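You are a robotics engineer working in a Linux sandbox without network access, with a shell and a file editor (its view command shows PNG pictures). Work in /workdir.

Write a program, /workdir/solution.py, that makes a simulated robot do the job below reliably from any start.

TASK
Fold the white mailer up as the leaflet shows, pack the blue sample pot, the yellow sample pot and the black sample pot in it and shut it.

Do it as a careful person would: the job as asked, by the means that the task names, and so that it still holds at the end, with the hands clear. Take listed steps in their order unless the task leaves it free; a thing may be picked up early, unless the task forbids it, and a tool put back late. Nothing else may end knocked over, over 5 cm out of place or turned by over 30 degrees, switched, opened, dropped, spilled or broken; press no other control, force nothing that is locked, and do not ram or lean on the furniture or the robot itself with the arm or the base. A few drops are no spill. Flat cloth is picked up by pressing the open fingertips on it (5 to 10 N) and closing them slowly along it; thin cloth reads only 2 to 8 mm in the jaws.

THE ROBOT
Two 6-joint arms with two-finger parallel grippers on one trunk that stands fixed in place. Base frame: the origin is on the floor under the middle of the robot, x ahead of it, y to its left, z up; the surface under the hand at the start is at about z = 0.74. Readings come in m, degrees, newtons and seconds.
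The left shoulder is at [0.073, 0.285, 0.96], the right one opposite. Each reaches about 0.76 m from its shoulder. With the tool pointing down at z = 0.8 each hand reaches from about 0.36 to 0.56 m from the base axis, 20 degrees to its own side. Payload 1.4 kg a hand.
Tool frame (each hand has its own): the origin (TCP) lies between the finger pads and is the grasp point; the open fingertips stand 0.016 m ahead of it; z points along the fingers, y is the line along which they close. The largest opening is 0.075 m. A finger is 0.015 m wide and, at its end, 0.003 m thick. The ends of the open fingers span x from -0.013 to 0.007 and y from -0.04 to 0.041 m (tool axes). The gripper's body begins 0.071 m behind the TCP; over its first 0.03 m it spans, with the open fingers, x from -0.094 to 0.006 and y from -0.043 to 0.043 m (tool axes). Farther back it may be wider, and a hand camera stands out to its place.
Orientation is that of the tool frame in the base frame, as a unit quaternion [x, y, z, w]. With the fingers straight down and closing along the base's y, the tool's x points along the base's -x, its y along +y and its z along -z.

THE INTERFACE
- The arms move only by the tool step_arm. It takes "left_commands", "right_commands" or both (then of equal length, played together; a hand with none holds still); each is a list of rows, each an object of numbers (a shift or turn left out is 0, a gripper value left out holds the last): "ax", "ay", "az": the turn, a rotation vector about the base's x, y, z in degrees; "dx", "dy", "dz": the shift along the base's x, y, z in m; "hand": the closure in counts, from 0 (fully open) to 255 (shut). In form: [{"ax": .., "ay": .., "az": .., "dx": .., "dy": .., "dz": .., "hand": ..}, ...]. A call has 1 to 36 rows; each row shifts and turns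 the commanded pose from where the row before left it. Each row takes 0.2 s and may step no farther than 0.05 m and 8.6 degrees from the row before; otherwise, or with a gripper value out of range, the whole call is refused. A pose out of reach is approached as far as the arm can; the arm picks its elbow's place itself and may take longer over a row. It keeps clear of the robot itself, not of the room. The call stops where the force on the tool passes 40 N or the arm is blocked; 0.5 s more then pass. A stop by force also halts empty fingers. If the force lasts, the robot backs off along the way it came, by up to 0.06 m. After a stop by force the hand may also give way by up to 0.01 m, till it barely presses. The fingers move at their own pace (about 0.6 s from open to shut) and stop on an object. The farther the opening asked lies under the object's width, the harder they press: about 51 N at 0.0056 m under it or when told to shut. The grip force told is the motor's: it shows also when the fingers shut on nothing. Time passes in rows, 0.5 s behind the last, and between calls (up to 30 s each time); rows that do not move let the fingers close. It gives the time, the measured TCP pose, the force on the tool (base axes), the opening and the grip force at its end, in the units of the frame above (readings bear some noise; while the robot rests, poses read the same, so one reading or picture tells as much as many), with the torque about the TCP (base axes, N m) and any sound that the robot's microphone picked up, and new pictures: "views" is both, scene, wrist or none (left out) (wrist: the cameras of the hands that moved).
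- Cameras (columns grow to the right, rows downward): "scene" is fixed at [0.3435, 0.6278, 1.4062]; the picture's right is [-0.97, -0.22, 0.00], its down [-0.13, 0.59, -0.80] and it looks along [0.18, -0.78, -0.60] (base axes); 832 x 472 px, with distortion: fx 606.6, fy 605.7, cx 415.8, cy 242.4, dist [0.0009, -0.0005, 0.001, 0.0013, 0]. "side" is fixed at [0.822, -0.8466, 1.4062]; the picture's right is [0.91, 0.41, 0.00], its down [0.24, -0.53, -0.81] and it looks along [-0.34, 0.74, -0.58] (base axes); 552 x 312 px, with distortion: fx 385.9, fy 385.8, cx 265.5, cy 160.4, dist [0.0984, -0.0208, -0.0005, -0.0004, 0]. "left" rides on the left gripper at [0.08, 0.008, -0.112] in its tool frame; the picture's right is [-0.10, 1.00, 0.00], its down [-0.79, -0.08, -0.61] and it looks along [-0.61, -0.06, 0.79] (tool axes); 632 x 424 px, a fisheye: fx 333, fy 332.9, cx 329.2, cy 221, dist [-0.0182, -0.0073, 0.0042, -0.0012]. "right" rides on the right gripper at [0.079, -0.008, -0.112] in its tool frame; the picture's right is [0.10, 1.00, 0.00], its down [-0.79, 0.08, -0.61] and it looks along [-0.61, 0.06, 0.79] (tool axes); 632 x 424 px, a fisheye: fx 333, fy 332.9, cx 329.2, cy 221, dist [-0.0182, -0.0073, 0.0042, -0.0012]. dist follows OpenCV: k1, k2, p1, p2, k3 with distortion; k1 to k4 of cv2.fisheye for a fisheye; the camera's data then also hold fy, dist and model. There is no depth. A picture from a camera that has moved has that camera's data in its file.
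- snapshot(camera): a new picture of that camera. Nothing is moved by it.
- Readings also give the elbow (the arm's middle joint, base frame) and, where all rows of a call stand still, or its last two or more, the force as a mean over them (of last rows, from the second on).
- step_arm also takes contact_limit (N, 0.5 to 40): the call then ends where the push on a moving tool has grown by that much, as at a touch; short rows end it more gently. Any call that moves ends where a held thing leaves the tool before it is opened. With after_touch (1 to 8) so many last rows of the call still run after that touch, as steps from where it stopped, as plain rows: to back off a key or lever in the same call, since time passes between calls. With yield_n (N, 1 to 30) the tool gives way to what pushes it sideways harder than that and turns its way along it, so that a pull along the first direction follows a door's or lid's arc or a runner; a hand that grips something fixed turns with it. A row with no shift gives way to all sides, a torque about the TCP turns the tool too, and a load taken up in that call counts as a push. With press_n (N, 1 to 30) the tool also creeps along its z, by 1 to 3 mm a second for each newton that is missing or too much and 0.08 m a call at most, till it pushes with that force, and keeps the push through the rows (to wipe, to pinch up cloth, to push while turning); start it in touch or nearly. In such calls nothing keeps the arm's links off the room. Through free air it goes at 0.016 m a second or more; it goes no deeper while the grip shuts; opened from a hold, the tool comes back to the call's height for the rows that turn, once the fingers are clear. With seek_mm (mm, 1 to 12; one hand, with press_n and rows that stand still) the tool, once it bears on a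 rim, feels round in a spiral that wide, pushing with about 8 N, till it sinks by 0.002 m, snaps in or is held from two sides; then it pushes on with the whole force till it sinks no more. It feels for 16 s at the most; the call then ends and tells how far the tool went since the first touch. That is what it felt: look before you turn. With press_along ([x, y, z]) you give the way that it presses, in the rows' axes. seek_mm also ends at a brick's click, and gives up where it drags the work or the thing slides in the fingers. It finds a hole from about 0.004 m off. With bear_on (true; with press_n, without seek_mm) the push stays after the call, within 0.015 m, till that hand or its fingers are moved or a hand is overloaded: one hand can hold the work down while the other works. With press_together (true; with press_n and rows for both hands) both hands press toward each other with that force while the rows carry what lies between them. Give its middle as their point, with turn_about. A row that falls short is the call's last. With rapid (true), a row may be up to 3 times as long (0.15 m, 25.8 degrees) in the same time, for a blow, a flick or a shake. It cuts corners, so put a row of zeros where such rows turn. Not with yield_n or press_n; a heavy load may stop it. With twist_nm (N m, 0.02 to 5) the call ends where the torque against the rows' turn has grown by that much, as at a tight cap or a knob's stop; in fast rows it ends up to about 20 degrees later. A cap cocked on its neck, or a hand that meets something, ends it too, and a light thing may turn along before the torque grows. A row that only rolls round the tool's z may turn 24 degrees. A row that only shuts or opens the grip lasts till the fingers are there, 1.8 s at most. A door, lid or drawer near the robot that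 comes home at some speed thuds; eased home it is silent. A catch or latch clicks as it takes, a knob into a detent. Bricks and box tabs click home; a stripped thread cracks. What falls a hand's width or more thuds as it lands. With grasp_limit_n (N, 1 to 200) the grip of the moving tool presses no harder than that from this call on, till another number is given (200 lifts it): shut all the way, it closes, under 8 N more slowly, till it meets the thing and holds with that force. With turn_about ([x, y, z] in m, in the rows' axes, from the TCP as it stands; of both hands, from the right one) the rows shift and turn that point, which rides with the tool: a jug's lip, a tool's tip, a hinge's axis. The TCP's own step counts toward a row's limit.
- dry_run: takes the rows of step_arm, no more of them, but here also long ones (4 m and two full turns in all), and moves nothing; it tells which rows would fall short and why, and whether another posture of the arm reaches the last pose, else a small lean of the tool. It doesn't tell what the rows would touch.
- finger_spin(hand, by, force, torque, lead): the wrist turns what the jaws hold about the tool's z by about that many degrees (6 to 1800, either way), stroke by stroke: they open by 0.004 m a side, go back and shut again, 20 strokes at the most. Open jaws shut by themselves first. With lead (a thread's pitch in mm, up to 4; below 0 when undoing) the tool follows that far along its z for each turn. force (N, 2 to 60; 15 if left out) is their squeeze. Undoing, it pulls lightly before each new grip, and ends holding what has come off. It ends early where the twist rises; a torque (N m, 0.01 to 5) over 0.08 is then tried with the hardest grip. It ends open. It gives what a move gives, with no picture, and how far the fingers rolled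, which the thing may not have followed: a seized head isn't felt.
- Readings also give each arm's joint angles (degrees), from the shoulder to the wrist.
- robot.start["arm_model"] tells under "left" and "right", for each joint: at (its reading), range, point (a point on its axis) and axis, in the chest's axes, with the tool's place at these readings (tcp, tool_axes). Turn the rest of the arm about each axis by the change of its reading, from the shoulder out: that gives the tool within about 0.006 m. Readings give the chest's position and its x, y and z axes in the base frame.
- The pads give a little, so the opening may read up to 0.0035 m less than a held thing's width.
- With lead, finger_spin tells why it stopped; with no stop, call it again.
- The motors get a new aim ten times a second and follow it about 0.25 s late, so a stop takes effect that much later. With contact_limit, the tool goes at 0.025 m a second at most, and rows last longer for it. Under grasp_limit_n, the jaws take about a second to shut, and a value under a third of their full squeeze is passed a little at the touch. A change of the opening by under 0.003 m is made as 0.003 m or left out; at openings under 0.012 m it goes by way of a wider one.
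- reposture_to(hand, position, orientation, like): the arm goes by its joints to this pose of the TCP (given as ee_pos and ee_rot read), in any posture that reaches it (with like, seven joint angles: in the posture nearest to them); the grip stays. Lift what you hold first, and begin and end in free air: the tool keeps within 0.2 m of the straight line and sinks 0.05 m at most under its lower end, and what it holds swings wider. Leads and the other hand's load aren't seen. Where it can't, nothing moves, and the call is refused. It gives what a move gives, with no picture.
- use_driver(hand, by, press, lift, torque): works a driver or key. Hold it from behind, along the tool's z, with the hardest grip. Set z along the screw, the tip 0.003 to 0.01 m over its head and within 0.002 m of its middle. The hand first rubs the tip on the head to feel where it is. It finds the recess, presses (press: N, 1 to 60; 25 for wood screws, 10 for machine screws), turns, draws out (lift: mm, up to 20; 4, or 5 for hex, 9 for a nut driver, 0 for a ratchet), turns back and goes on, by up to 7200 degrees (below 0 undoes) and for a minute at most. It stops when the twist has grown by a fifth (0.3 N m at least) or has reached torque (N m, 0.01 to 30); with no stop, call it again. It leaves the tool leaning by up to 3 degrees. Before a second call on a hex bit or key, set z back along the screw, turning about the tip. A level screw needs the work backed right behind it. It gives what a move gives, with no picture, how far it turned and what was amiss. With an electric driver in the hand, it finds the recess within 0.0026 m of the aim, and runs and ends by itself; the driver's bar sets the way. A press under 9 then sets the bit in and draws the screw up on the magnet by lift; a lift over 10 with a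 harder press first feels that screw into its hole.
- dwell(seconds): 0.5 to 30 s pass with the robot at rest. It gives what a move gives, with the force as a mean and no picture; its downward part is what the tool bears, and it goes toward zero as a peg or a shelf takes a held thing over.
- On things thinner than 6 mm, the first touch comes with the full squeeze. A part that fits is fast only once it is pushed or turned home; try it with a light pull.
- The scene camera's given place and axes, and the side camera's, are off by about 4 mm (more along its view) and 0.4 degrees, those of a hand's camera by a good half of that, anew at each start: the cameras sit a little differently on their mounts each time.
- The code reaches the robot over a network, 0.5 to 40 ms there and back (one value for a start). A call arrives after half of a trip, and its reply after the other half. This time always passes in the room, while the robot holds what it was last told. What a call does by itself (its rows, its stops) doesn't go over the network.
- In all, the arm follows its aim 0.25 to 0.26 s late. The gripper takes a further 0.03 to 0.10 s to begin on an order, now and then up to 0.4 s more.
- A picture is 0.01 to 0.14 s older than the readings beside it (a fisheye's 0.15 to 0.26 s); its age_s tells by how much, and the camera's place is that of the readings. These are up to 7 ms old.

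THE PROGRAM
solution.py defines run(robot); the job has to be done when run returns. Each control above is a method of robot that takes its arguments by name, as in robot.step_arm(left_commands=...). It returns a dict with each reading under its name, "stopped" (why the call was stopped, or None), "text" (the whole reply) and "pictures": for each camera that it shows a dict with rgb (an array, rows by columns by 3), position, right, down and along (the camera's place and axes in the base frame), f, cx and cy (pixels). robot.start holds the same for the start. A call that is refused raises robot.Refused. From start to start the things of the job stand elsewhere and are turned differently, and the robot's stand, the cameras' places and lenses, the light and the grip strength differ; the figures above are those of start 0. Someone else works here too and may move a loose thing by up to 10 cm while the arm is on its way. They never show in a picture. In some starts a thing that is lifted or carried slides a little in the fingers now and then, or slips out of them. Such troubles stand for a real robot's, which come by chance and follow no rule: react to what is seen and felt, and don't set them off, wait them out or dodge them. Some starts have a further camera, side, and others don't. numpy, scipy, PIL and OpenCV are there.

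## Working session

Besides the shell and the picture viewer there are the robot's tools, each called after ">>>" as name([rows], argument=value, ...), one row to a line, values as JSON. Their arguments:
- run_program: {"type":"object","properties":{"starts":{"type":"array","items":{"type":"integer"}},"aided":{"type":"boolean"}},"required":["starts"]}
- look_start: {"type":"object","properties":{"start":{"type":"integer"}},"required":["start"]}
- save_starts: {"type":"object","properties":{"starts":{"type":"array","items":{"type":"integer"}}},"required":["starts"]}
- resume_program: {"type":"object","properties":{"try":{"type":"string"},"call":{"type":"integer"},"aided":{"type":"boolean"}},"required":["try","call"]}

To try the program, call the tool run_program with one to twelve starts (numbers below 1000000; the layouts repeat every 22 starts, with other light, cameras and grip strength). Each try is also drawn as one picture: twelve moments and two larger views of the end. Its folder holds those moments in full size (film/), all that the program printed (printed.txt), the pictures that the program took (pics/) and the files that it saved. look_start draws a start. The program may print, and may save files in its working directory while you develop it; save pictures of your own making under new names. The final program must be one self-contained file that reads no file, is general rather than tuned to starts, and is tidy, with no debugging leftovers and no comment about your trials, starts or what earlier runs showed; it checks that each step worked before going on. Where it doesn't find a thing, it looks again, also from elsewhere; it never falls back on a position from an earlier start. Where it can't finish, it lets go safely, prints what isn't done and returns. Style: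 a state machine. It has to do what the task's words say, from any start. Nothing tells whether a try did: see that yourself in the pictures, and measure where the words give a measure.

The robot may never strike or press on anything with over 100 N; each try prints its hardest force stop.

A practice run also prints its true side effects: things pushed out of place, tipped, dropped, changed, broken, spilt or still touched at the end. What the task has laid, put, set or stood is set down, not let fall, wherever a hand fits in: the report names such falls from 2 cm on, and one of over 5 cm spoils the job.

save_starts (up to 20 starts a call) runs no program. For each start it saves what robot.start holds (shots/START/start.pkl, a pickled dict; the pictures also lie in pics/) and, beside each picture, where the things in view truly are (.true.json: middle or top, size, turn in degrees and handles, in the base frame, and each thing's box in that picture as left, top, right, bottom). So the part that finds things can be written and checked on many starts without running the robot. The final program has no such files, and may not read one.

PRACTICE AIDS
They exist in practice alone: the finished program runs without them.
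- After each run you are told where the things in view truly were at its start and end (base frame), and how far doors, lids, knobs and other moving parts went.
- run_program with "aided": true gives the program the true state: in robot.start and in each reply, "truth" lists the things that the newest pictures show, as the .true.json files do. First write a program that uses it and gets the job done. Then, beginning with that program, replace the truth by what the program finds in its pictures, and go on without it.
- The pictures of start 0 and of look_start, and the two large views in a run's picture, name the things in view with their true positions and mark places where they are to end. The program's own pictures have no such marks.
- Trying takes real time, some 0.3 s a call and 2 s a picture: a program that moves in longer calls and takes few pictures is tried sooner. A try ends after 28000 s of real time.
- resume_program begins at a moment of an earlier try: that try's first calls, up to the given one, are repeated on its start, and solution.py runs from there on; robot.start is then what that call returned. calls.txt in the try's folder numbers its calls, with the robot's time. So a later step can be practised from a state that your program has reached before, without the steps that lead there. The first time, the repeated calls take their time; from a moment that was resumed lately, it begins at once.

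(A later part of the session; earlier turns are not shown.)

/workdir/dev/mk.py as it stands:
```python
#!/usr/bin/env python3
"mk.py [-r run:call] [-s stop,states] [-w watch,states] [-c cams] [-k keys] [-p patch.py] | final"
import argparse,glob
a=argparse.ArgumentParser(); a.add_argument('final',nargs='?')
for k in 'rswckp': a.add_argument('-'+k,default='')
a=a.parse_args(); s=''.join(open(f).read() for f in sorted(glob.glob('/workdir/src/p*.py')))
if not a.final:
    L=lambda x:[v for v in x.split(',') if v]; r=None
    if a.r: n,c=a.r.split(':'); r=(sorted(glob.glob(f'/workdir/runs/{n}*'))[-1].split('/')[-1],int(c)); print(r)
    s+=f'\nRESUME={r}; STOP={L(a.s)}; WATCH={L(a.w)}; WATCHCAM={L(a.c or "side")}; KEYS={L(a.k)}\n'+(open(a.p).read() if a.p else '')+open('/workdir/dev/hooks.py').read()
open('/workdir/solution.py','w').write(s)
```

```bash
cd /workdir; sed -n 1,420p src/p4_job.py
```

```text
# ---------------------------------------------------------------- places on the mailer

class Cut:
    """An upright plane across a hinge, with u outward from the origin and z up from the table.

    The jaws close along u. A hand leans outward by lean; finger is 1 for the outer fingertip,
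    -1 for the inner one and 0 for the middle, with the fingers gap apart.
    """

    def __init__(self, box, origin, outward, heading, pitch=0):
        self.frame = box @ Frame((*origin, 0), rz(outward))
        self.heading, self.pitch = heading - outward, pitch

    def lever(self, finger, gap):
        return TIP + [0, np.sign(tool(self.heading)[0, 1]) * finger * gap / 2, 0]

    def way(self, point, lean, finger=0, gap=0, jaws=None, push=None, pitch=None):
        axes = ry(lean) @ tool(self.heading, self.pitch if pitch is None else pitch)
        push = None if push is None else (push[0], 0, push[1])
        return way(self.frame, (point[0], 0, point[1]), axes, jaws, push,
                   lever=self.lever(finger, gap))

    def locate(self, pose, finger=0, gap=0):
        return (self.frame.inv() @ pose @ self.lever(finger, gap))[::2]


def on_flap(angle, radius):
    """In a cut, the point of a flap at that radius from its hinge."""
    return polar(angle, radius) + [0, CARD / 2]


def on_inner_wall(outer, top, inner, radius, below):
    """In a cut, a point of the inner wall, or below its outer face, for these hinge angles."""
    slope = outer + top + inner
    return (on_flap(outer, 63) + polar(outer + top, 6.9) + polar(slope, radius)
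            + polar(slope - 90, below))


LID_HINGE = np.array([61.5, 0.0, 64.5])
UPRIGHT_LID = Mailer(Frame(), {'back wall': 90}).frames()['lid']


def lowered(box, angle):
    """The mailer's frame, turned along with a lid that is lowered from upright by the angle."""
    return box @ Frame(LID_HINGE - ry(-angle) @ LID_HINGE, ry(-angle))


def under(lid):
    """The mailer's frame below such a turned one."""
    return on_table(*(lid @ LID_HINGE - rz(lid.yaw) @ LID_HINGE)[:2], lid.yaw)


def on_wing(angle, radius, outside=0.0):
    """x and distance from the middle of a point on a wing of the upright lid."""
    return np.array([61.5, 82]) + polar(90 + angle, radius) + polar(angle, outside)


def astride_lid(lid, hand, x, y, gap, jaws=None, push=None, up=68, pitch=72):
    """A hand that comes from its side of the lid, with its front fingertip at x and y."""
    m = SIDE[hand]
    axes = tool(-90 * m, pitch)
    lever = TIP - [0, np.sign(axes[0, 1]) * gap / 2, 0]
    push = None if push is None else (push[0], m * push[1], 0)
    return way(lid, (x, m * y, LID_HINGE[2] + up), axes, jaws, push, lever=lever)


def azimuth(hand, point):
    return np.degrees(np.arctan2(point[1] - 285 * SIDE[hand], point[0] - 70))


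# ---------------------------------------------------------------- the job

GRASP = np.array([-5.5, 0.0, 6.0])  # where a pot's cap sits between the pads
CAP = 18.0  # the height of that point on a standing pot
FULL = 200  # no limit on the squeeze
SETTLE = 6  # seconds in which a held crease takes its set
MIDDLE = (55, 0, 0)  # of the flat blank
BERTHS = {'blue': (22, 29, 4, 42), 'yellow': (22, -29, -4, 42), 'black': (-20, 0, 0, 20)}

# For the right hand, mirrored for the left: x, y, height, heading, pitch and roll.
CALIBRATION = [(300, -190, 140, 60, -10, 0), (390, -70, 110, 40, 5, 0), (320, -40, 70, 90, 25, -15),
               (310, 0, 90, 10, 10, 20), (390, 10, 60, 115, 25, -15), (450, -30, 70, 60, 30, 0),
               (500, -110, 60, 20, 25, -20), (510, -100, 90, 100, 10, -25),
               (410, -190, 55, 90, 20, 0), (350, -150, 100, 70, -15, 10),
               (410, -170, 60, 10, 15, 20), (440, -80, 60, 125, 15, -20),
               (350, -80, 70, -15, 0, 0)]

# Places on the flat blank where a fingertip can press to slide it.
SPOTS = np.array([(x, m * y, 0) for m in (1, -1) for x, y in (
    (0, 60), (-35, 125), (35, 125), (0, 190), (-92, 55), (-92, 115), (93, 55), (93, 115),
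    (150, 50), (215, 50), (195, 105), (268, 40))] + [(0, 0, 0), (93, 0, 0), (185, 0, 0)], float)


class Job:
    """A state machine: each state is a method that gives the name of the next state."""
    VISITS = 8

    def __init__(self, robot):
        self.bot = Bot(robot)
        self.state = 'survey'
        self.visits = Counter()
        self.mailer = self.table = self.lid_in_hand = self.carrying = None
        self.pots, self.packed, self.latched = {}, [], []
        self.first = self.hand = 'right'
        self.holding = set()

    def run(self):
        while self.state != 'done':
            self.visits[self.state, self.hand] += 1
            if self.visits[self.state, self.hand] > self.VISITS:
                raise Stuck('it kept failing')
            try:
                self.state = getattr(self, self.state)()
            except Setback as setback:
                print(f'{self.state}: {setback}')
                self.let_go()

    # ------------------------------------------------------------ looking

    @property
    def box(self):
        return on_table(*self.mailer.pose.p[:2], self.mailer.pose.yaw)

    @property
    def lid(self):
        return self.mailer.frames()['lid'] @ UPRIGHT_LID.inv()

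    def angle(self, hinge):
        return self.mailer.angles[hinge]

    def expect(self, angles=None, pose=None):
        self.mailer = self.mailer.changed(pose, angles)

    def park(self, *hands, heading=0):
        self.bot.both({hand: [way(WORLD, (300, 360 * SIDE[hand], 150), tool(-SIDE[hand] * heading),
                                  OPEN)] for hand in hands}, step=45, turn=8.4)

    def viewpoint(self, hand, higher=0):
        m, (x, y) = SIDE[hand], self.box.p[:2]
        place = (np.clip(x - 110, 270, 380), m * np.clip(m * y + 190 + higher, 130, 400),
                 140 + higher)
        return way(WORLD, place, tool(-60 * m, -10), OPEN)

    def fit(self, pictures, mailer, doubts):
        """The mailer that fits the pictures best, starting from the one expected."""
        loose = np.array([15, 15, 0.3, 0.003, 0.003, 0.15])
        if self.holding:
            loose[2:5] = 2, 0.03, 0.03
        slack = {name: 4.0 for name in HINGES if abs(mailer.angles[name]) > 5}
        slack |= dict.fromkeys(doubts, 8.0)
        mailer = refine(pictures, mailer, loose, slack, (16, 10, 6, 4, 2))[0]
        for hinge, (low, high) in doubts.items():
            mailer = scan(pictures, mailer, hinge, low, high)
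        return refine(pictures, mailer, loose, slack, (5, 4, 3, 2, 2))[0]

    def look(self, doubts=None, still=()):
        """Finds the mailer anew; doubts gives the ranges of the hinges that may stand anyhow.

        Hands that hold the mailer or are named in still take their pictures where they are.
        """
        free = [hand for hand in HANDS if hand not in self.holding and hand not in still]
        expected = self.mailer.changed(self.box)
        for higher in (0, 40, 80):
            if free:
                self.bot.both({hand: [self.viewpoint(hand, higher), PAUSE] for hand in free},
                              step=45, turn=8.4)
            pictures = [self.bot.picture(hand) for hand in HANDS]
            mailer = self.fit(pictures, expected, doubts or {})
            if support(pictures, mailer)[0] < 0.7:
                pictures.append(self.bot.picture('scene'))
                moved = search(pictures, expected, 120 + higher, 30 + 2 * higher, 10)
                mailer = max(mailer, self.fit(pictures, moved, doubts or {}),
                             key=lambda candidate: support(pictures, candidate))
            if support(pictures, mailer)[0] > 0.55:
                self.mailer = mailer
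                return pictures
        raise Setback('the mailer was not found')

    def find_pots(self):
        """Finds the pots that are not packed yet, and the table with what else stands on it."""
        points, pictures = grid(150, 850, -650, 650, 2.5, POT_HEIGHT), []
        for heading in (10, -25, 45):
            self.park(*HANDS, heading=heading)
            pictures += [self.bot.picture(camera) for camera in (*HANDS, 'scene')]
            table = self.table or Table(pictures, self.mailer, ())
            allowed = table.value(table.inside, points) > 5
            found = {colour: find_pot(pictures, colour, points, 2.5, allowed)
                     for colour in POTS if colour not in self.packed}
            self.pots = {colour: place for colour, (place, score) in found.items() if score > 0.2}
            if all(score > 0.4 for _, score in found.values()):
                break
        if len(self.pots) < len(found):
            raise Setback('a pot was not found')
        self.table = self.table or Table(pictures, self.mailer, self.pots.values())

    # ------------------------------------------------------------ handling

    def release(self, hand, back=75):
        """Opens a hand where it is and draws it back along its fingers."""
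        pose = self.bot.pose(hand)
        self.bot.move(hand, Way(pose, min(self.bot.width(hand) + 26, OPEN)), PAUSE,
                      Way(pose @ Frame((0, 0, -back))), squeeze=FULL)
        self.holding.discard(hand)

    def let_go(self):
        """Frees both hands and takes them clear of everything."""
        for hand in HANDS:
            for _ in range(2):
                try:
                    if hand == self.carrying:
                        pose = self.bot.pose(hand)
                        self.bot.move(hand, way(WORLD, (*(pose @ GRASP)[:2], CAP + CARD), pose.R,
                                                lever=GRASP), step=10)
                    self.carrying = None if hand == self.carrying else self.carrying
                    self.release(hand, 60)
                    pose = self.bot.pose(hand)
                    self.bot.move(hand, Way(Frame((*pose.p[:2], max(pose.p[2], TABLE + 140)),
                                                  pose.R)))
                    self.park(hand)
                    break
                except Setback:
                    self.carrying = None if hand == self.carrying else self.carrying
        self.holding.clear()

    def grip_card(self, hand, what, squeeze=FULL, layers=1):
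        if not 0.8 < self.bot.grip(hand, squeeze) < 4 * layers + 2:
            raise Setback(f'the {what} is not in the jaws')

    def pick(self, colour, pitch):
        """Takes a pot, after a look from just above it. Gives the hand."""
        place = self.pots[colour]
        hand = 'left' if place[1] > 0 else 'right'

        def grasp(back, height, opening=None, step=None):
            heading = azimuth(hand, place)
            return way(WORLD, (*(place - polar(heading, back)), height), tool(heading, pitch),
                       opening, step=step, lever=GRASP)

        while not self.bot.reaches(hand, grasp(-10, CAP)):
            pitch += 5
            if pitch > 50:
                raise Stuck(f'the {colour} pot is out of reach')
        for _ in range(3):
            self.bot.move(hand, grasp(20, 85, OPEN), PAUSE, squeeze=FULL)
            points = grid(*place[0] + [-130, 130], *place[1] + [-130, 130], 1.5, POT_HEIGHT)
            before, (place, score) = place, find_pot([self.bot.picture(hand)], colour, points, 1.5)
            if score < 0.2:
                raise Setback(f'the {colour} pot is not where it was seen')
            if np.linalg.norm(place - before) < 20:
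                break
        self.bot.move(hand, grasp(0, 55), grasp(0, CAP, step=12))
        if not 20 < self.bot.grip(hand, 25) < 47:
            raise Setback(f'the {colour} pot is not in the jaws')
        self.carrying = hand
        return hand, pitch

    def carry(self, hand, *ways):
        self.bot.move(hand, *ways)
        if self.bot.width(hand) < 20:
            self.carrying = None
            raise Setback('the pot slipped out')

    def slide(self, path):
        """Slides the flat blank along a list of poses, as far as two fingertips can follow it."""
        spots = np.array([pose @ SPOTS for pose in path])
        on_top = self.table.value(self.table.inside, spots) > 20
        left, right = (on_top & (spots[..., 1] * m > -100)
                       & (np.linalg.norm(spots[..., :2] - [70, 285 * m], axis=2) < 490)
                       for m in (1, -1))
        apart = spots[:, :, None, 1] - spots[:, None, :, 1] > 140
        lasts = np.cumprod(left[:, :, None] & right[:, None] & apart, 0).sum(0)
        spans = np.minimum(np.linalg.norm(SPOTS[:, None] - SPOTS, axis=2), 300)
        pair = np.unravel_index(np.argmax(lasts + spans / 400), lasts.shape)
        last = lasts[pair] - 1
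        if last < 1:
            raise Stuck('the blank is out of reach')

        def touch(hand, k, height=0, push=None):
            place = spots[k, pair[HANDS.index(hand)], :2]
            return way(WORLD, (*place, CARD + height), tool(-15 * SIDE[hand], 15), 0, push)

        def miss(hand, k):
            return (touch(hand, k).pose @ TIP - self.bot.pose(hand) @ TIP) * [1, 1, 0]

        down = (0, 0, -5)
        self.bot.both({hand: [touch(hand, 0, 60), touch(hand, 0, 11)] for hand in HANDS})
        self.bot.both({hand: [touch(hand, 0), touch(hand, 0, 0, down)] for hand in HANDS}, step=5)
        start = {hand: miss(hand, 0) for hand in HANDS}
        self.bot.both({hand: [touch(hand, k, 0, down) for k in range(1, last + 1)]
                       for hand in HANDS})
        for _ in range(2):
            lag = {hand: miss(hand, last) - start[hand] for hand in HANDS}
            if max(map(np.linalg.norm, lag.values())) > 4:
                self.bot.both({hand: [Way(Frame(lag[hand]) @ self.bot.aim(hand))]
                               for hand in HANDS}, step=8)
        self.bot.both({hand: [Way(self.bot.pose(hand)), touch(hand, last, 15),
                              touch(hand, last, 70)] for hand in HANDS}, step=20)
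        self.expect(pose=path[last])

    def prise(self, hand, cut, length, angle):
        """Pins a flat flap's hinge under one finger, hooks its edge with the other and rolls up."""
        edge = polar(angle, length)[0] + 4
        u, lean, down = max(edge - OPEN, -8), 4 if angle < 3 else 0, (0, -20)
        gap = edge - u
        self.bot.move(hand, cut.way((u, 75), 2, -1, gap, gap), cut.way((u, 13), 2, -1, gap))
        self.bot.move(hand, cut.way((u, CARD), lean, -1, gap),
                      cut.way((u, CARD), lean, -1, gap, push=down), step=6)
        gap = self.bot.grip(hand, 12)
        pin = (cut.locate(self.bot.pose(hand), -1, gap)[0], CARD)
        for roll, turn, squeeze in ((15, 2.5, 7), (36, 5, 12)):
            pitch = roll / 3.6
            self.bot.move(hand, jaws(0), cut.way(pin, -roll, -1, gap, None, down, pitch),
                          turn=turn, squeeze=squeeze)
            gap = self.bot.width(hand)
            if gap < length - 7:
                break
        self.bot.move(hand, cut.way(pin, -roll, -1, gap, OPEN, down, pitch),
                      cut.way(pin, -0.7 * roll, -1, OPEN, None, (0, -10), pitch),
                      cut.way((pin[0], 8), -0.5 * roll, -1, OPEN, pitch=pitch),
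                      cut.way((pin[0], 45), 0, -1, OPEN), PAUSE, squeeze=FULL)

    def bend(self, hand, cut, length, angle, to, rest, pitch, hold):
        """Takes a raised flap by its faces, bends it over and lets it spring back to rest."""
        cut.pitch, gap = pitch, 28
        lean = min(50, 90 - angle)
        along, across = polar(90 - lean), polar(180 - lean)
        edge = on_flap(angle, length) + polar(angle - 90, CARD / 2) - 2 * across
        lowest = 4.5 + 5.5 * np.sin(np.radians(pitch)) * along[1]
        depth = min((edge[1] - lowest) / along[1], length - 20)
        self.bot.move(hand, cut.way(edge + 22 * along + [0, 15], lean, 1, gap, gap),
                      cut.way(edge + 12 * along, lean, 1, gap))
        self.bot.move(hand, cut.way(edge - depth * along, lean, 1, gap), step=8)
        self.bot.move(hand, *[
            cut.way(on_flap(angle + (90 - lean - angle) * share, length) - depth * along
                    + (1 - share) * across * gap / 2, lean, jaws=gap)
            for share, gap in ((0, 18), (0.15, 10), (0.4, 3), (0.7, 0), (1, 0), (1, 0))],
            squeeze=FULL)
        if self.bot.width(hand) < 0.8:
            raise Setback('the flap is not in the jaws')
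        radius = length - depth
        for start, end, lag, press, more in ((90 - lean, 90, 5, 5, 0),
                                             (90, to, (to - 90) / 5, 7, 5)):
            self.bot.move(hand, *[
                cut.way(on_flap(a, radius), 90 - a - lag * share, push=(0, -press),
                        pitch=pitch + more)
                for share in np.linspace(0.2, 1, 5) for a in [start + (end - start) * share]],
                turn=5)
        if hold:
            self.bot.wait(hold)
        self.bot.move(hand, *[cut.way(on_flap(a, radius), 90 - a)
                              for a in np.linspace(to, rest, 4)[1:]], jaws(24), PAUSE)
        clear = on_flap(rest, length + 25)
        self.bot.move(hand, cut.way(clear, 90 - rest), cut.way(clear + [0, 30], 0))

    def crease(self, hinge, hand, place, length, to, enough, pitch, hold):
        """Creases a flap that starts flat on the table, till it rests at enough degrees."""
        rest = (0.647 if hold else 0.57) * (to - 12)
        self.look({hinge: (0, 100)})
        for _ in range(7):
            angle, cut = self.angle(hinge), Cut(self.box, *place)
            if angle >= enough:
                return
            if angle < 17:
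                self.prise(hand, cut, length, max(angle, 0))
                self.expect({hinge: angle + 10})
                self.look({hinge: (0, 45)}, still=[hand])
            else:
                self.park(OTHER[hand])
                self.bend(hand, cut, length, angle, to, rest, pitch, hold)
                self.expect({hinge: rest})
                self.look({hinge: (0, 110)})
        raise Setback(f'the {hinge} does not stay up')

    def at_front_wall(self, box, hand, height, opening=None, push=None, step=None):
        m = SIDE[hand]
        return way(box, (-61.5, 62 * m, height), tool(-90 * m, 30), opening, push, step)

    def hold_front_wall(self, hand):
        if hand not in self.holding:
            self.bot.move(hand, self.at_front_wall(self.box, hand, 110, 34),
                          self.at_front_wall(self.box, hand, 38, step=15))
            self.grip_card(hand, 'front wall')
            self.holding.add(hand)

    def hold_side_wall(self, hand):
        """Holds the mailer down by a finished side."""
        def at(back=0, opening=None, push=None, step=None):
            x, z = np.array([25, 28]) + polar(132, back)
            return way(self.box, (x, 89.8 * SIDE[hand], z), tool(0, 42), opening, push, step)

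        self.bot.move(hand, at(85, 35), at(step=15))
        self.grip_card(hand, 'side wall', 40, layers=3)
        self.holding.add(hand)
        self.bot.move(hand, at(push=(0, 0, -9)), step=10)

    def fold_wing(self, hand, lid):
        """Bends a wing in by its faces, then pinches it flat on the lid and keeps hold of both."""
        m, hinge = SIDE[hand], hand + ' wing'

        def at(angle, radius=32, opening=None, step=None):
            x, y = on_wing(angle, radius)
            height = LID_HINGE[2] + 66 + (radius - 32) / np.tan(np.radians(66))
            return way(lid, (x, m * y, height), tool(m * (angle - 90), 66), opening, step=step)

        def pinch(angle, gap, force=0):
            return astride_lid(lid, hand, *on_wing(angle, 38, CARD / 2), gap, gap,
                               polar(angle, -force))

        if self.angle(hinge) < 40:
            start = max(self.angle(hinge), 0)
            self.bot.move(hand, at(start, 100, 28), at(start, step=20))
            self.grip_card(hand, 'wing', 20)
            self.bot.move(hand, *[at(angle) for angle in np.linspace(start, 108, 9)[1:]], turn=6)
            self.bot.move(hand, at(91), at(73), at(56), jaws(24), PAUSE, at(56, 90), squeeze=FULL)
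        self.bot.move(hand, astride_lid(lid, hand, 35, 165, 64, 64),
                      astride_lid(lid, hand, 32, 120, 64))
        self.bot.move(hand, pinch(56, 64), pinch(72, 64, 0.5), pinch(90, 62, 1.5),
                      pinch(108, 56, 2), pinch(125, 44, 2), step=8)
        self.bot.move(hand, pinch(140, 28, 1), pinch(152, 20), pinch(162, 14), PAUSE, step=6)
        self.bot.move(hand, pinch(176, 4)._replace(jaws=0), PAUSE, step=6, squeeze=10)
```

```bash
cd /workdir; sed -n '421,$p' src/p4_job.py
```

```text
        self.grip_card(hand, 'lid', 40, layers=3)
        self.holding.add(hand)
        self.expect({hinge: 172})

    def leave_lid(self, hand, lid, gap):
        x = 63 - gap
        self.bot.move(hand, astride_lid(lid, hand, x, 44, gap, gap), PAUSE,
                      astride_lid(lid, hand, x, 110, gap)._replace(step=15),
                      astride_lid(lid, hand, x, 150, gap, up=85, pitch=55), squeeze=FULL)
        self.holding.discard(hand)
        self.expect({hand + ' wing': 103})

    def held_lid(self):
        return self.bot.pose('right') @ self.lid_in_hand

    def workplace(self, y):
        return on_table(min(380, self.table.far - 315), y, 0)

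    def sweep(self):
        """The poses by which the flat blank gets sideways, keeping short of what stands behind."""
        m = 1 if wrap(self.box.yaw) > 0 else -1
        goal = on_table(min(400, self.table.far - 255), -90 * m, 90 * m)
        path = [self.box.toward(goal, share, MIDDLE) for share in np.linspace(0, 1, 11)]
        limit = max(self.table.far - 20, (self.box @ OUTLINE)[:, 0].max())
        return [Frame((min(limit - (pose @ OUTLINE)[:, 0].max(), 0), 0, 0)) @ pose for pose in path]

    def out_of_the_way(self, points, margin=0):
        """Which places of a pot neither the blank nor a hand at work on it will touch."""
        x, y = points[..., 0], abs(points[..., 1])
        clear = (y > 405 + margin) | (x > 500 + margin) & (y > 345 + margin)
        for pose in self.sweep():
            flat = pose.inv() @ points
            clear &= ~np.any([within(panel, flat, 40 + margin) for panel in PANELS.values()], 0)
        return clear & (x > 340 + margin) & (np.hypot(x - 60, y - 300) < 540 - margin)

    # ------------------------------------------------------------ states

    def survey(self):
        """Finds the flat blank."""
        pictures = []
        for heading in (10, 45, -25):
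            self.park(*HANDS, heading=heading)
            pictures += [self.bot.picture(camera)
                         for camera in (('scene', *HANDS) if pictures else ('scene',))]
            mailer = search(pictures, Mailer(on_table(440, 30, 0)), 256, 180, 16)
            self.mailer = refine(pictures, mailer, [30, 30, 0.1, 0.001, 0.001, 0.2], {},
                                 (24, 16, 10, 6, 4, 2, 2))[0]
            share, count = support(pictures, self.mailer)
            if share > 0.6 and count > 150:
                self.expect(dict.fromkeys(HINGES, 0.0), self.box)
                return 'calibrate'
        raise Stuck('the mailer was not found')

    def calibrate(self):
        """Learns where the hands truly are from their cameras' views of the blank."""
        fixed = [0.01] * 3 + [1e-4] * 3
        for hand in HANDS:
            arm, m, good = self.bot.arms[hand], -SIDE[hand], 0
            arm.forget()
            targets = [way(WORLD, (x, m * y, z), tool(m * heading, pitch, m * roll), OPEN * (k % 2))
                       for k, (x, y, z, heading, pitch, roll) in enumerate(CALIBRATION)]
            for target in [self.viewpoint(hand)] + targets:
                self.bot.move(hand, target, PAUSE, PAUSE)
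                picture = self.bot.picture(hand)
                for reaches in ((12, 8, 5, 3, 2, 2), (45, 30, 30, 20, 12, 8, 5, 3, 2, 2)):
                    mailer, twists, remaining = refine([picture], self.mailer, fixed,
                                                       dict.fromkeys(HINGES, 0.3), reaches)
                    share, count = support([picture], mailer)
                    if share > 0.85 and count > 40:
                        arm.learn(self.bot.camera_effects(hand), twists[0], remaining[0])
                        good += 1
                        break
            self.park(hand)
            picture = self.bot.picture('scene')
            mailer, twists, remaining = refine([picture], self.mailer, fixed, {}, (8, 5, 3, 2, 2))
            if good < 7 or support([picture], mailer)[0] < 0.6:
                self.bot.scene = None
                return 'survey'
            self.bot.scene = picture.pose, remaining[0]
        return 'clear_pots'

    def clear_pots(self):
        """Sets aside one pot that stands where the blank or the hands will pass."""
        self.find_pots()
        for colour, place in self.pots.items():
            if self.out_of_the_way(np.r_[place, TABLE]):
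                continue
            points = Table.POINTS
            good = (self.out_of_the_way(points, 12) & (self.table.room > 45)
                    & (points[..., 1] * place[1] > 0))
            for other in self.pots.keys() - {colour}:
                good &= np.linalg.norm(points[..., :2] - self.pots[other], axis=-1) > 85
            if not good.any():
                raise Stuck(f'there is no room for the {colour} pot')
            goal = min(points[good][:, :2], key=lambda p: np.hypot(p[0] - 530, abs(p[1]) - 420))
            hand, pitch = self.pick(colour, 15)

            def over(spot, height, step=None):
                return way(WORLD, (*spot, CAP + height), tool(azimuth(hand, spot), pitch),
                           step=step, lever=GRASP)

            self.carry(hand, over((self.bot.pose(hand) @ GRASP)[:2], 40), over(goal, 40))
            self.carry(hand, over(goal, -1, step=10))
            self.carrying = None
            self.bot.move(hand, jaws(OPEN), PAUSE, over(goal, 80), squeeze=FULL)
            return 'clear_pots'
        return 'turn_blank'

    def turn_blank(self):
        """Slides the blank sideways on, so that one hand reaches each of its ends."""
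        self.look()
        path = self.sweep()
        error = self.box.twist_to(path[-1])
        if np.linalg.norm(error[:3]) > 18 or abs(np.degrees(error[5])) > 7:
            self.slide(path)
            return 'turn_blank'
        self.first = self.hand = 'right' if self.box.yaw > 0 else 'left'
        return 'raise_front_wall'

    def raise_front_wall(self):
        m = -SIDE[self.first]
        self.crease('front wall', self.first, ((-61.5, 35 * m), 180, -90 * m), 62.8,
                    to=143, enough=78, pitch=20, hold=SETTLE)
        return 'face_mailer'

    def face_mailer(self):
        """Tows the mailer round by its front wall till that faces the robot."""
        hand, m, box = self.first, -SIDE[self.first], self.box
        goal = self.workplace(-75 * m) @ Frame(R=rz(3 * m))
        error = box.twist_to(goal)
        if np.linalg.norm(error[:3]) < 25 and abs(np.degrees(error[5])) < 9:
            return 'fold_back_ear'
        corner = np.array([-61.5, -70 * m, 38])

        def at(pose, height=0, opening=None, step=None):
            return way(pose, corner + [0, 0, height], tool(-90 * m), opening, step=step)

        self.park(OTHER[hand])
        self.bot.move(hand, at(box, 70, 40), at(box, step=15))
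        self.grip_card(hand, 'front wall')
        self.bot.move(hand, *[at(box.toward(goal, share, corner))
                              for share in np.linspace(0, 1, 7)[1:]], step=15, turn=5)
        self.bot.move(hand, jaws(30), PAUSE, at(goal, 70))
        self.expect(pose=goal)
        self.look()
        return 'face_mailer'

    def fold_back_ear(self):
        m = SIDE[self.hand]
        self.crease(self.hand + ' back ear', self.hand, ((88, 90 * m), 90 * m, 0), 56,
                    to=143, enough=76, pitch=23, hold=SETTLE)
        return 'fold_front_ear'

    def fold_front_ear(self):
        hand, m, hinge = self.hand, SIDE[self.hand], self.hand + ' front ear'
        if self.visits['fold_front_ear', hand] > 1:
            self.look({hinge: (0, 110)})
        start, box = self.angle(hinge) + 8, self.box
        if start > 86:
            return 'crease_side_flap'

        def at(angle, height=34, opening=None, behind=0):
            place = np.array([-61.5, 90 * m]) + polar(m * (90 - angle + behind), 36)
            axes = tool(m * (90 - angle), np.interp(angle, [60, 150], [0, 25]))
            return way(box, (*place, height), axes, opening)

        self.hold_front_wall(OTHER[hand])
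        self.bot.move(hand, at(start, 110, 40, 18), at(start, behind=18)._replace(step=15))
        self.bot.move(hand, at(start, opening=0), PAUSE, PAUSE, squeeze=FULL)
        if self.bot.width(hand) < 0.8:
            raise Setback('the ear is not in the jaws')
        self.bot.move(hand, *[at(angle) for angle in np.linspace(start, 150, 12)[1:]])
        self.bot.wait(SETTLE)
        self.bot.move(hand, *[at(angle) for angle in np.linspace(150, 86, 5)[1:]],
                      jaws(24), PAUSE, at(86, 110))
        self.expect({hinge: 86})
        return 'fold_front_ear'

    def crease_side_flap(self):
        """Tips the mailer to get a finger under a side flap, and breaks that one's creases."""
        hand, holder, m = self.hand, OTHER[self.hand], SIDE[self.hand]
        outer, top = hand + ' outer wall', hand + ' wall top'
        if self.visits['crease_side_flap', hand] > 1:
            self.look({outer: (0, 75), top: (0, 60)})
        if self.angle(outer) > 30:
            return 'shift_mailer'
        self.hold_front_wall(holder)
        box = self.box
        cut = Cut(box, (-35, 93.2 * m), 90 * m, 0, 10)

        def push(outer, top, inner, lean, force=0, radius=32):
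            return cut.way(on_inner_wall(outer, top, inner, radius, 4), lean,
                           push=polar(outer + top + inner + 90, force))

        def wall(height, push=None, step=None):
            return self.at_front_wall(box, holder, height, push=push, step=step)

        self.bot.both({hand: [cut.way((150, 110), 30, jaws=0), cut.way((152, 30), 50),
                              cut.way((146, 9), 50)], holder: [wall(74, step=8)]})
        self.bot.move(hand, cut.way((116, 8), 50), step=10)
        self.bot.both({hand: [push(angle, 0, 0, 50, 0, radius)
                              for angle, radius in ((8, 42), (14, 38), (20, 34), (26, 32))],
                       holder: [wall(62), wall(50), wall(38), wall(38, (0, 0, -11))]})
        self.bot.move(hand, push(40, 5, 4, 50, 1), push(55, 6, 5, 42, 1), push(72, 6, 5, 32, 1),
                      push(90, 7, 6, 22, 2), step=12)
        for angles, force in (((20, 12), 4), ((40, 10), 4), ((62, 9), 3)):
            self.bot.move(hand, push(90, *angles, 20, force), step=6)
        self.bot.move(hand, push(85, 40, 0, 20), push(65, 30, 0, 30), push(45, 25, 0, 35),
                      push(25, 25, 0, 35, radius=42), cut.way((185, 130), 30))
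        self.bot.move(holder, wall(38))
        self.expect({outer: 46, top: 20})
        self.park(hand)
        return 'crease_side_flap'

    def shift_mailer(self):
        """Tows the mailer over to the other hand's side, or to the middle when both are done."""
        holder, last = OTHER[self.hand], self.hand != self.first
        goal = self.workplace(0 if last else 90 * SIDE[holder])
        self.hold_front_wall(holder)
        self.park(self.hand)
        self.bot.move(holder, self.at_front_wall(goal, holder, 38), step=15)
        self.bot.move(holder, jaws(30), PAUSE, self.at_front_wall(goal, holder, 110))
        self.holding.clear()
        self.expect(pose=goal)
        self.hand = holder
        return 'raise_back_wall' if last else 'fold_back_ear'

    def raise_back_wall(self):
        """Raises the back wall by its ears, hand over hand, and holds it upright."""
        self.look({'back wall': (0, 90)})
        box, start = self.box, max(self.angle('back wall'), 0)
        first, holder = self.hand, OTHER[self.hand]

        def ear(hand, angle, pitch, opening=None, back=0, press=0, step=None):
            x, z = on_flap(angle, 27) + polar(angle + 90, 34) + polar(90 + pitch, back)
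            return way(box, (61.5 + x, 90 * SIDE[hand], z), tool(0, pitch), opening,
                       (0, 0, -press), step)

        def take(hand, angle, pitch):
            self.bot.move(hand, ear(hand, angle, pitch, 35, 80), ear(hand, angle, pitch, step=15))
            self.grip_card(hand, 'ear')
            self.holding.add(hand)

        if start < 40:
            self.park(holder)
            take(first, start, start)
            self.bot.move(first, *[ear(first, angle, angle, press=2)
                                   for angle in np.linspace(start, 44, 5)[1:]], turn=5)
            start = 44
        take(holder, start, start - 47)
        if first in self.holding:
            self.bot.move(first, jaws(30), PAUSE, ear(first, 44, 35, back=70))
            self.holding.discard(first)
        self.park(first)
        self.bot.move(holder, *[ear(holder, angle, min(angle - 47, 42), press=press)
                                for angle, press in zip(np.linspace(start, 92, 5)[1:],
                                                        (3, 4, 6, 10))], turn=5)
        self.expect({'back wall': 90})
        return 'roll_side'

    def roll_side(self):
        """Rolls a side flap over the ears and down inside, till its tabs click."""
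        hand, m = self.hand, SIDE[self.hand]
        outer, top, inner = (hand + name for name in (' outer wall', ' wall top', ' inner wall'))
        if not self.holding:
            if not self.latched:
                return 'raise_back_wall'
            self.look()
            self.hold_side_wall(OTHER[hand])
        self.look({outer: (20, 90), top: (0, 90)})
        cut, clicks = Cut(self.box, (-24, 93.2 * m), 90 * m, 0, 20), self.bot.clicks

        def push(outer, top, inner, lean, gap=0, force=0):
            point = on_inner_wall(outer, top, inner, 35, CARD / 2 if gap else 4)
            return cut.way(point, lean, -1, gap, gap, polar(outer + top + inner + 90, force))

        self.bot.move(hand, cut.way((185, 130), 35, jaws=0), push(28, 25, 0, 40), squeeze=FULL)
        self.bot.move(hand, push(45, 28, 0, 40), push(65, 32, 2, 35), push(88, 40, 4, 30, 0, 1),
                      step=12)
        self.bot.move(hand, push(90, 58, 8, 12, 40, 1.5), push(90, 88, 10, 0, 64, 2),
                      push(90, 95, 25, 0, 60, 3), push(90, 95, 42, 0, 44, 2), step=6, turn=4)
        self.bot.move(hand, *[cut.way((8, z), 0, 1, gap, gap, (0, -3))
                              for z, gap in ((24, 40), (7, 38))], step=6)
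        self.bot.move(hand, *[cut.way((u, z), 0, 1, gap, gap) for u, z, gap in (
            (4, 8, 30), (2, 12, 24), (2.5, 18, 16))], PAUSE, step=6)
        for _ in range(3):
            self.bot.grip(hand, 4)
            self.bot.move(hand, cut.way((-3.4, 10), 0, push=(0, -6)), step=4)
            self.bot.move(hand, cut.way((-3.4, 12), 0))
            self.bot.move(hand, cut.way((-3.4, 14), 0, jaws=26), PAUSE, cut.way((-3.4, 90), 0),
                          squeeze=FULL)
            self.bot.move(hand, cut.way((-5, 85), 0, jaws=0), PAUSE, cut.way((-5, 72), 0))
            self.bot.move(hand, cut.way((-5, 66), 0), cut.way((-5, 66), 0, push=(0, -14)), step=5)
            self.bot.move(hand, cut.way((-5, 66), 0), cut.way((-5, 100), 0))
            if self.bot.clicks >= clicks + 2:
                break
            self.bot.move(hand, cut.way((-8, 90), 0, jaws=40), cut.way((-8, 18), 0), step=15)
            self.bot.move(hand, cut.way((-4, 18), 0, jaws=16), PAUSE)
        else:
            raise Stuck('the tabs do not click')
        self.expect({outer: 90, top: 90, inner: 90, hand + ' front ear': 90,
                     hand + ' back ear': 90, 'front wall': 90, 'back wall': 90})
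        self.latched.append(hand)
        self.park(hand)
        self.release(OTHER[hand])
        self.hand = OTHER[hand]
        return 'roll_side' if len(self.latched) < 2 else 'pack_pots'

    def pack_pots(self):
        """Puts the next pot in."""
        pictures, box = self.look(), self.box
        points = box @ (grid(-50, 50, -75, 75, 1.5, POT_HEIGHT + CARD) - WORLD.p)
        self.packed = [colour for colour in POTS
                       if find_pot(pictures, colour, points, 1.5)[1] > 0.3]
        if len(self.packed) == len(POTS):
            return 'fold_wings'
        self.find_pots()
        colour = next(colour for colour in POTS if colour not in self.packed)
        x, y, heading, pitch = BERTHS[colour]
        hand, pitch = self.pick(colour, pitch)

        def at(height, y=y, back=0, step=None):
            return way(box, (x - back, y, CAP + CARD + height), tool(heading, pitch), step=step,
                       lever=GRASP)

        beside, above = at(78, 230 * SIDE[hand], 10), at(78, back=4)
        self.carry(hand, Way(Frame((0, 0, 40)) @ self.bot.pose(hand)), beside)
        self.carry(hand, above, at(30, back=4, step=15))
        self.carry(hand, at(8, back=3, step=8), at(-1, step=4))
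        self.carrying = None
        self.bot.move(hand, jaws(50), PAUSE, at(30, back=2, step=10), above, at(100, back=30),
                      squeeze=FULL)
        return 'pack_pots'

    def fold_wings(self):
        """Folds each wing while the other hand holds the lid; the right hand keeps the lid."""
        self.look({'lid': (-15, 30), 'left wing': (0, 110), 'right wing': (0, 110)})
        lid = self.lid
        self.park(*HANDS)
        self.bot.move('right', astride_lid(lid, 'right', 46.5, 175, 30, 30, up=90),
                      astride_lid(lid, 'right', 46.5, 145, 30),
                      astride_lid(lid, 'right', 46.5, 64, 30)._replace(step=20))
        self.grip_card('right', 'lid', 30)
        self.fold_wing('left', lid)
        self.bot.move('right', astride_lid(lid, 'right', 47.5, 64, 28, 28), PAUSE,
                      astride_lid(lid, 'right', 47.5, 160, 28), squeeze=FULL)
        self.fold_wing('right', lid)
        self.leave_lid('left', lid, 30)
        self.look()
        self.lid_in_hand = self.bot.pose('right').inv() @ self.lid
        return 'tuck_in'

    def tuck_in(self):
        """Lowers the lid, bends the tuck flap behind the front wall and lets the wall keep it."""
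        box, bias = on_table(440, 50, 12), np.zeros(3)
        grip = self.lid_in_hand.inv()

        def on_tuck_flap(lid, angle, off=3, radius=34):
            x, z = np.array([61.5, 184]) + polar(90 + angle, radius) + polar(angle, off)
            return lid @ (x, -15, z)

        def stage(shut, angle, pitch, force=0, off=3, radius=34):
            lid = lowered(box, shut)
            point, pose = on_tuck_flap(lid, angle, off, radius), lid @ grip
            push = -force * lid.R @ np.insert(polar(angle), 1, 0)
            brace = -(push @ box.R[:, 0]) * box.R[:, 0]
            return (way(Frame(), point + bias, box.R @ tool(0, pitch), 0, push),
                    Way(pose, force=brace, lever=pose.inv() @ point))

        def advance(*stages):
            left, right = zip(*[stage(*values) for values in stages])
            self.bot.both({'left': left, 'right': right}, step=12)
            error = on_tuck_flap(self.held_lid(), stages[-1][1]) - self.bot.pose('left') @ TIP
            return error - (error @ box.R[:, 1]) * box.R[:, 1]

        self.park('left')
        self.bot.move('right', *[Way(lowered(self.box.toward(box, share), self.angle('lid')) @ grip)
                                 for share in (0.33, 0.67, 1)], step=12)
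        self.bot.move('right', *[Way(lowered(box, shut) @ grip)
                                 for shut in (10, 20, 28, 35, 42, 50, 58)], turn=4)
        self.expect({'lid': 58}, box)
        self.bot.move('left', way(box, (-70, 140, 190), tool(0, 10), 0),
                      stage(57, 0, 10, off=30)[0], stage(57, 0, 10)[0]._replace(step=10))
        bias += advance((57, 20, 12, 1.2), (57, 40, 15, 2))
        bias += advance((57, 60, 20, 2.6), (57, 80, 30, 3.3), (57, 100, 40, 4.5))
        for _ in range(2):
            bias += advance((57, 125, 50, 5))
        advance((63, 125, 50, 5), (69, 121, 50, 5))
        bias[:] = 0
        advance((70, 100, 50, 1), (70, 95, 50, 0, 18, 29))
        self.expect({'lid': 69, 'tuck flap': 103}, under(self.held_lid()))
        return 'shut_lid'

    def shut_lid(self):
        """Takes the lid over with a fingertip and presses it home."""
        box = self.box

        def on_lid(shut, off=0, press=0, step=None):
            return way(Frame(), lowered(box, shut) @ (63 + off, 0, LID_HINGE[2] + 98),
                       box.R @ tool(0, 15), 0, (0, 0, -press), step)

        self.bot.move('left', way(box, (-75, 0, 125), tool(0, 30)), on_lid(70, 15),
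                      on_lid(70, 2, step=6))
        self.leave_lid('right', self.held_lid(), 15)
        self.bot.move('left', *[on_lid(shut, press=2) for shut in (75, 80, 85)],
                      on_lid(90, press=8), step=5)
        self.bot.wait(SETTLE)
        self.bot.move('left', on_lid(90), on_lid(90, 20), on_lid(90, 70), step=10)
        self.expect({'lid': 90, 'tuck flap': 90})
        return 'check'

    def check(self):
        self.bot.wait(SETTLE)
        self.look({'lid': (30, 93)})
        self.park(*HANDS)
        if self.angle('lid') < 84:
            raise Stuck('the lid does not stay shut')
        return 'done'


def run(robot):
    job = Job(robot)
    try:
        job.run()
        print('The mailer is folded, packed and shut.')
    except (Stuck, robot.Refused) as reason:
        print(f'Not done, from the step {job.state} on: {reason}.')
        job.let_go()
```

```bash
cd /workdir; python3 dev/mk.py -w tuck_in,shut_lid -k l,tf,lW,rW
```

```text
(no output)
```

>>> run_program(starts=[1,4], aided=true)

```text
start 1: the program ran to its end; ended at 282 s after 232 calls; force stops 0; side effects: none; picture: runs/080_start1/film.png
truly, at the start (base frame, m): white mailer middle [0.452, 0.123, 0.741], turned -71.0 degrees; blue sample pot middle [0.558, 0.372, 0.752], turned -11.0 degrees; white mailer inside top [0.456, 0.125, 0.743], turned -71.0 degrees; yellow sample pot middle [0.564, -0.135, 0.752], turned 113.0 degrees; black sample pot middle [0.472, -0.194, 0.752], turned -176.0 degrees; white mailer left front ear middle [0.326, 0.203, 0.741], turned to -0.0 degrees (shut 90.0, open 0.0); white mailer left wall top middle [0.399, 0.274, 0.741], turned to 0.0 degrees (shut 90.0, open 0.0); white mailer left outer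 wall middle [0.41, 0.241, 0.741], turned to 0.0 degrees (shut 90.0, open 0.0); white mailer left inner wall middle [0.387, 0.306, 0.741], turned to 0.0 degrees (shut 90.0, open 0.0); white mailer front wall middle [0.365, 0.092, 0.741], turned to 0.0 degrees (shut 90.0, open 0.0); white mailer left back ear middle [0.499, 0.264, 0.741], turned to 0.0 degrees (shut 90.0, open 0.0); white mailer back wall middle [0.54, 0.154, 0.741], turned to -0.0 degrees (shut 90.0, open 0.0); white mailer right front ear middle [0.405, -0.018, 0.741], turned to -0.0 degrees (shut 90.0, open 0.0); white mailer left lid wing middle [0.592, 0.284, 0.741], turned to 0.0 degrees (shut 90.0, open 0.0); white mailer right outer wall middle [0.494, 0.005, 0.741], turned to 0.0 degrees (shut 90.0, open 0.0); white mailer lid middle [0.626, 0.185, 0.741], turned to -0.0 degrees (shut 90.0, open 0.0)
truly, at the end (base frame, m): white mailer middle [0.452, 0.123, 0.741], turned -71.0 degrees; blue sample pot middle [0.558, 0.372, 0.752], turned -11.0 degrees; white mailer inside top [0.456, 0.125, 0.743], turned -71.0 degrees; yellow sample pot middle [0.528, -0.42, 0.752], turned 80.0 degrees; black sample pot middle [0.436, -0.418, 0.752], turned 151.0 degrees; white mailer left inner wall middle [0.387, 0.306, 0.741], turned to 0.0 degrees (shut 90.0, open 0.0); white mailer left wall top middle [0.399, 0.274, 0.741], turned to 0.0 degrees (shut 90.0, open 0.0); white mailer left front ear middle [0.326, 0.203, 0.741], turned to -0.0 degrees (shut 90.0, open 0.0); white mailer left outer wall middle [0.41, 0.241, 0.741], turned to 0.0 degrees (shut 90.0, open 0.0); white mailer left back ear middle [0.499, 0.264, 0.741], turned to 0.0 degrees (shut 90.0, open 0.0); white mailer front wall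 middle [0.365, 0.092, 0.741], turned to 0.0 degrees (shut 90.0, open 0.0); white mailer left lid wing middle [0.592, 0.284, 0.741], turned to 0.0 degrees (shut 90.0, open 0.0); white mailer back wall middle [0.54, 0.154, 0.741], turned to -0.0 degrees (shut 90.0, open 0.0); white mailer right front ear middle [0.405, -0.018, 0.741], turned to -0.0 degrees (shut 90.0, open 0.0); white mailer right inner wall middle [0.517, -0.06, 0.741], turned to 0.0 degrees (shut 90.0, open 0.0); white mailer lid middle [0.626, 0.185, 0.741], turned to -0.0 degrees (shut 90.0, open 0.0)
truly, parts that move: white mailer left front ear turns from 90 (shut) to 0 (open) degrees: -0 at the start, -0 to -0 on the way, -0 at the end; white mailer left wall top turns from 90 (shut) to 0 (open) degrees: 0 at the start, 0 to 0 on the way, 0 at the end; white mailer left outer wall turns from 90 (shut) to 0 (open) degrees: 0 at the start, 0 to 0 on the way, 0 at the end; white mailer left inner wall turns from 90 (shut) to 0 (open) degrees: 0 at the start, 0 to 0 on the way, 0 at the end; white mailer front wall turns from 90 (shut) to 0 (open) degrees: 0 at the start, 0 to 0 on the way, 0 at the end; white mailer left back ear turns from 90 (shut) to 0 (open) degrees: 0 at the start, 0 to 0 on the way, 0 at the end; white mailer back wall turns from 90 (shut) to 0 (open) degrees: -0 at the start, -0 to -0 on the way, -0 at the end; white mailer right front ear turns from 90 (shut) to 0 (open) degrees: -0 at the start, -0 to -0 on the way, -0 at the end
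   #232 r(-303 -401 152) e(1 -1 2) F(6 -3 1) w74.5 #232 t=282 real=320 end

start 4: the program ran to its end; ended at 424 s after 290 calls; force stops 0; side effects: none; picture: runs/080_start4/film.png
truly, at the start (base frame, m): white mailer middle [0.427, -0.021, 0.741], turned -105.0 degrees; blue sample pot middle [0.575, 0.373, 0.752], turned 164.0 degrees; white mailer inside top [0.431, -0.022, 0.743], turned -105.0 degrees; yellow sample pot middle [0.455, -0.353, 0.752], turned 140.0 degrees; black sample pot middle [0.515, -0.263, 0.752], turned 137.0 degrees; white mailer right inner wall middle [0.377, -0.209, 0.741], turned to 0.0 degrees (shut 90.0, open 0.0); white mailer right wall top middle [0.386, -0.176, 0.741], turned to 0.0 degrees (shut 90.0, open 0.0); white mailer left front ear middle [0.369, 0.116, 0.741], turned to -0.0 degrees (shut 90.0, open 0.0); white mailer right outer wall middle [0.395, -0.142, 0.741], turned to 0.0 degrees (shut 90.0, open 0.0); white mailer right front ear middle [0.308, -0.111, 0.741], turned to -0.0 degrees (shut 90.0, open 0.0); white mailer front wall middle [0.338, 0.003, 0.741], turned to 0.0 degrees (shut 90.0, open 0.0); white mailer right back ear middle [0.486, -0.158, 0.741], turned to 0.0 degrees (shut 90.0, open 0.0); white mailer left outer wall middle [0.459, 0.1, 0.741], turned to 0.0 degrees (shut 90.0, open 0.0); white mailer left wall top middle [0.468, 0.133, 0.741], turned to 0.0 degrees (shut 90.0, open 0.0); white mailer left inner wall middle [0.477, 0.166, 0.741], turned to 0.0 degrees (shut 90.0, open 0.0); white mailer back wall middle [0.517, -0.045, 0.741], turned to -0.0 degrees (shut 90.0, open 0.0)
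truly, at the end (base frame, m): white mailer middle [0.409, 0.034, 0.742], turned -169.0 degrees; blue sample pot middle [0.575, 0.373, 0.752], turned 164.0 degrees; white mailer inside top [0.41, 0.03, 0.743], turned -169.0 degrees; yellow sample pot middle [0.527, -0.429, 0.752], turned 132.0 degrees; black sample pot middle [0.448, -0.436, 0.752], turned 114.0 degrees; white mailer right lid wing middle [0.339, -0.167, 0.742], turned to 0.2 degrees (shut 90.0, open 0.0); white mailer tuck flap middle [0.459, -0.233, 0.742], turned to 0.0 degrees (shut 90.0, open 0.0); white mailer front wall middle [0.397, 0.097, 0.773], turned to 85.1 degrees (shut 90.0, open 0.0); white mailer right front ear middle [0.282, 0.079, 0.771], turned to -7.6 degrees (shut 90.0, open 0.0); white mailer lid middle [0.443, -0.147, 0.741], turned to -0.0 degrees (shut 90.0, open 0.0); white mailer right back ear middle [0.311, -0.077, 0.742], turned to 0.2 degrees (shut 90.0, open 0.0); white mailer left front ear middle [0.512, 0.122, 0.771], turned to -7.6 degrees (shut 90.0, open 0.0); white mailer back wall middle [0.426, -0.057, 0.742], turned to -0.0 degrees (shut 90.0, open 0.0); white mailer left lid wing middle [0.547, -0.129, 0.742], turned to 1.3 degrees (shut 90.0, open 0.0); white mailer right outer wall middle [0.286, 0.011, 0.742], turned to 0.0 degrees (shut 90.0, open 0.0); white mailer right wall top middle [0.252, 0.005, 0.742], turned to -0.0 degrees (shut 90.0, open 0.0)
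truly, parts that move: white mailer right inner wall turns from 90 (shut) to 0 (open) degrees: 0 at the start, 0 to 0 on the way, 0 at the end; white mailer right wall top turns from 90 (shut) to 0 (open) degrees: 0 at the start, 0 to 0 on the way, -0 at the end; white mailer left front ear turns from 90 (shut) to 0 (open) degrees: -0 at the start, -20.4 to 0.1 on the way, -7.6 at the end; white mailer right outer wall turns from 90 (shut) to 0 (open) degrees: 0 at the start, -0.4 to 0.3 on the way, 0 at the end; white mailer right front ear turns from 90 (shut) to 0 (open) degrees: -0 at the start, -20.4 to 0.1 on the way, -7.6 at the end; white mailer front wall turns from 90 (shut) to 0 (open) degrees: 0 at the start, 0 to 145.4 on the way, 85.1 at the end; white mailer right back ear turns from 90 (shut) to 0 (open) degrees: 0 at the start, 0 to 0.3 on the way, 0.2 at the end; white mailer left outer wall turns from 90 (shut) to 0 (open) degrees: 0 at the start, 0 to 0.6 on the way, 0 at the end
   #290 r(386 -172 151) e(-1 1 1) F(1 1 1) w75.1 #290 t=424 real=406 end
```

```bash
cd /workdir; ls runs | tail -3
```

```text
079_start4
080_start1
080_start4
```

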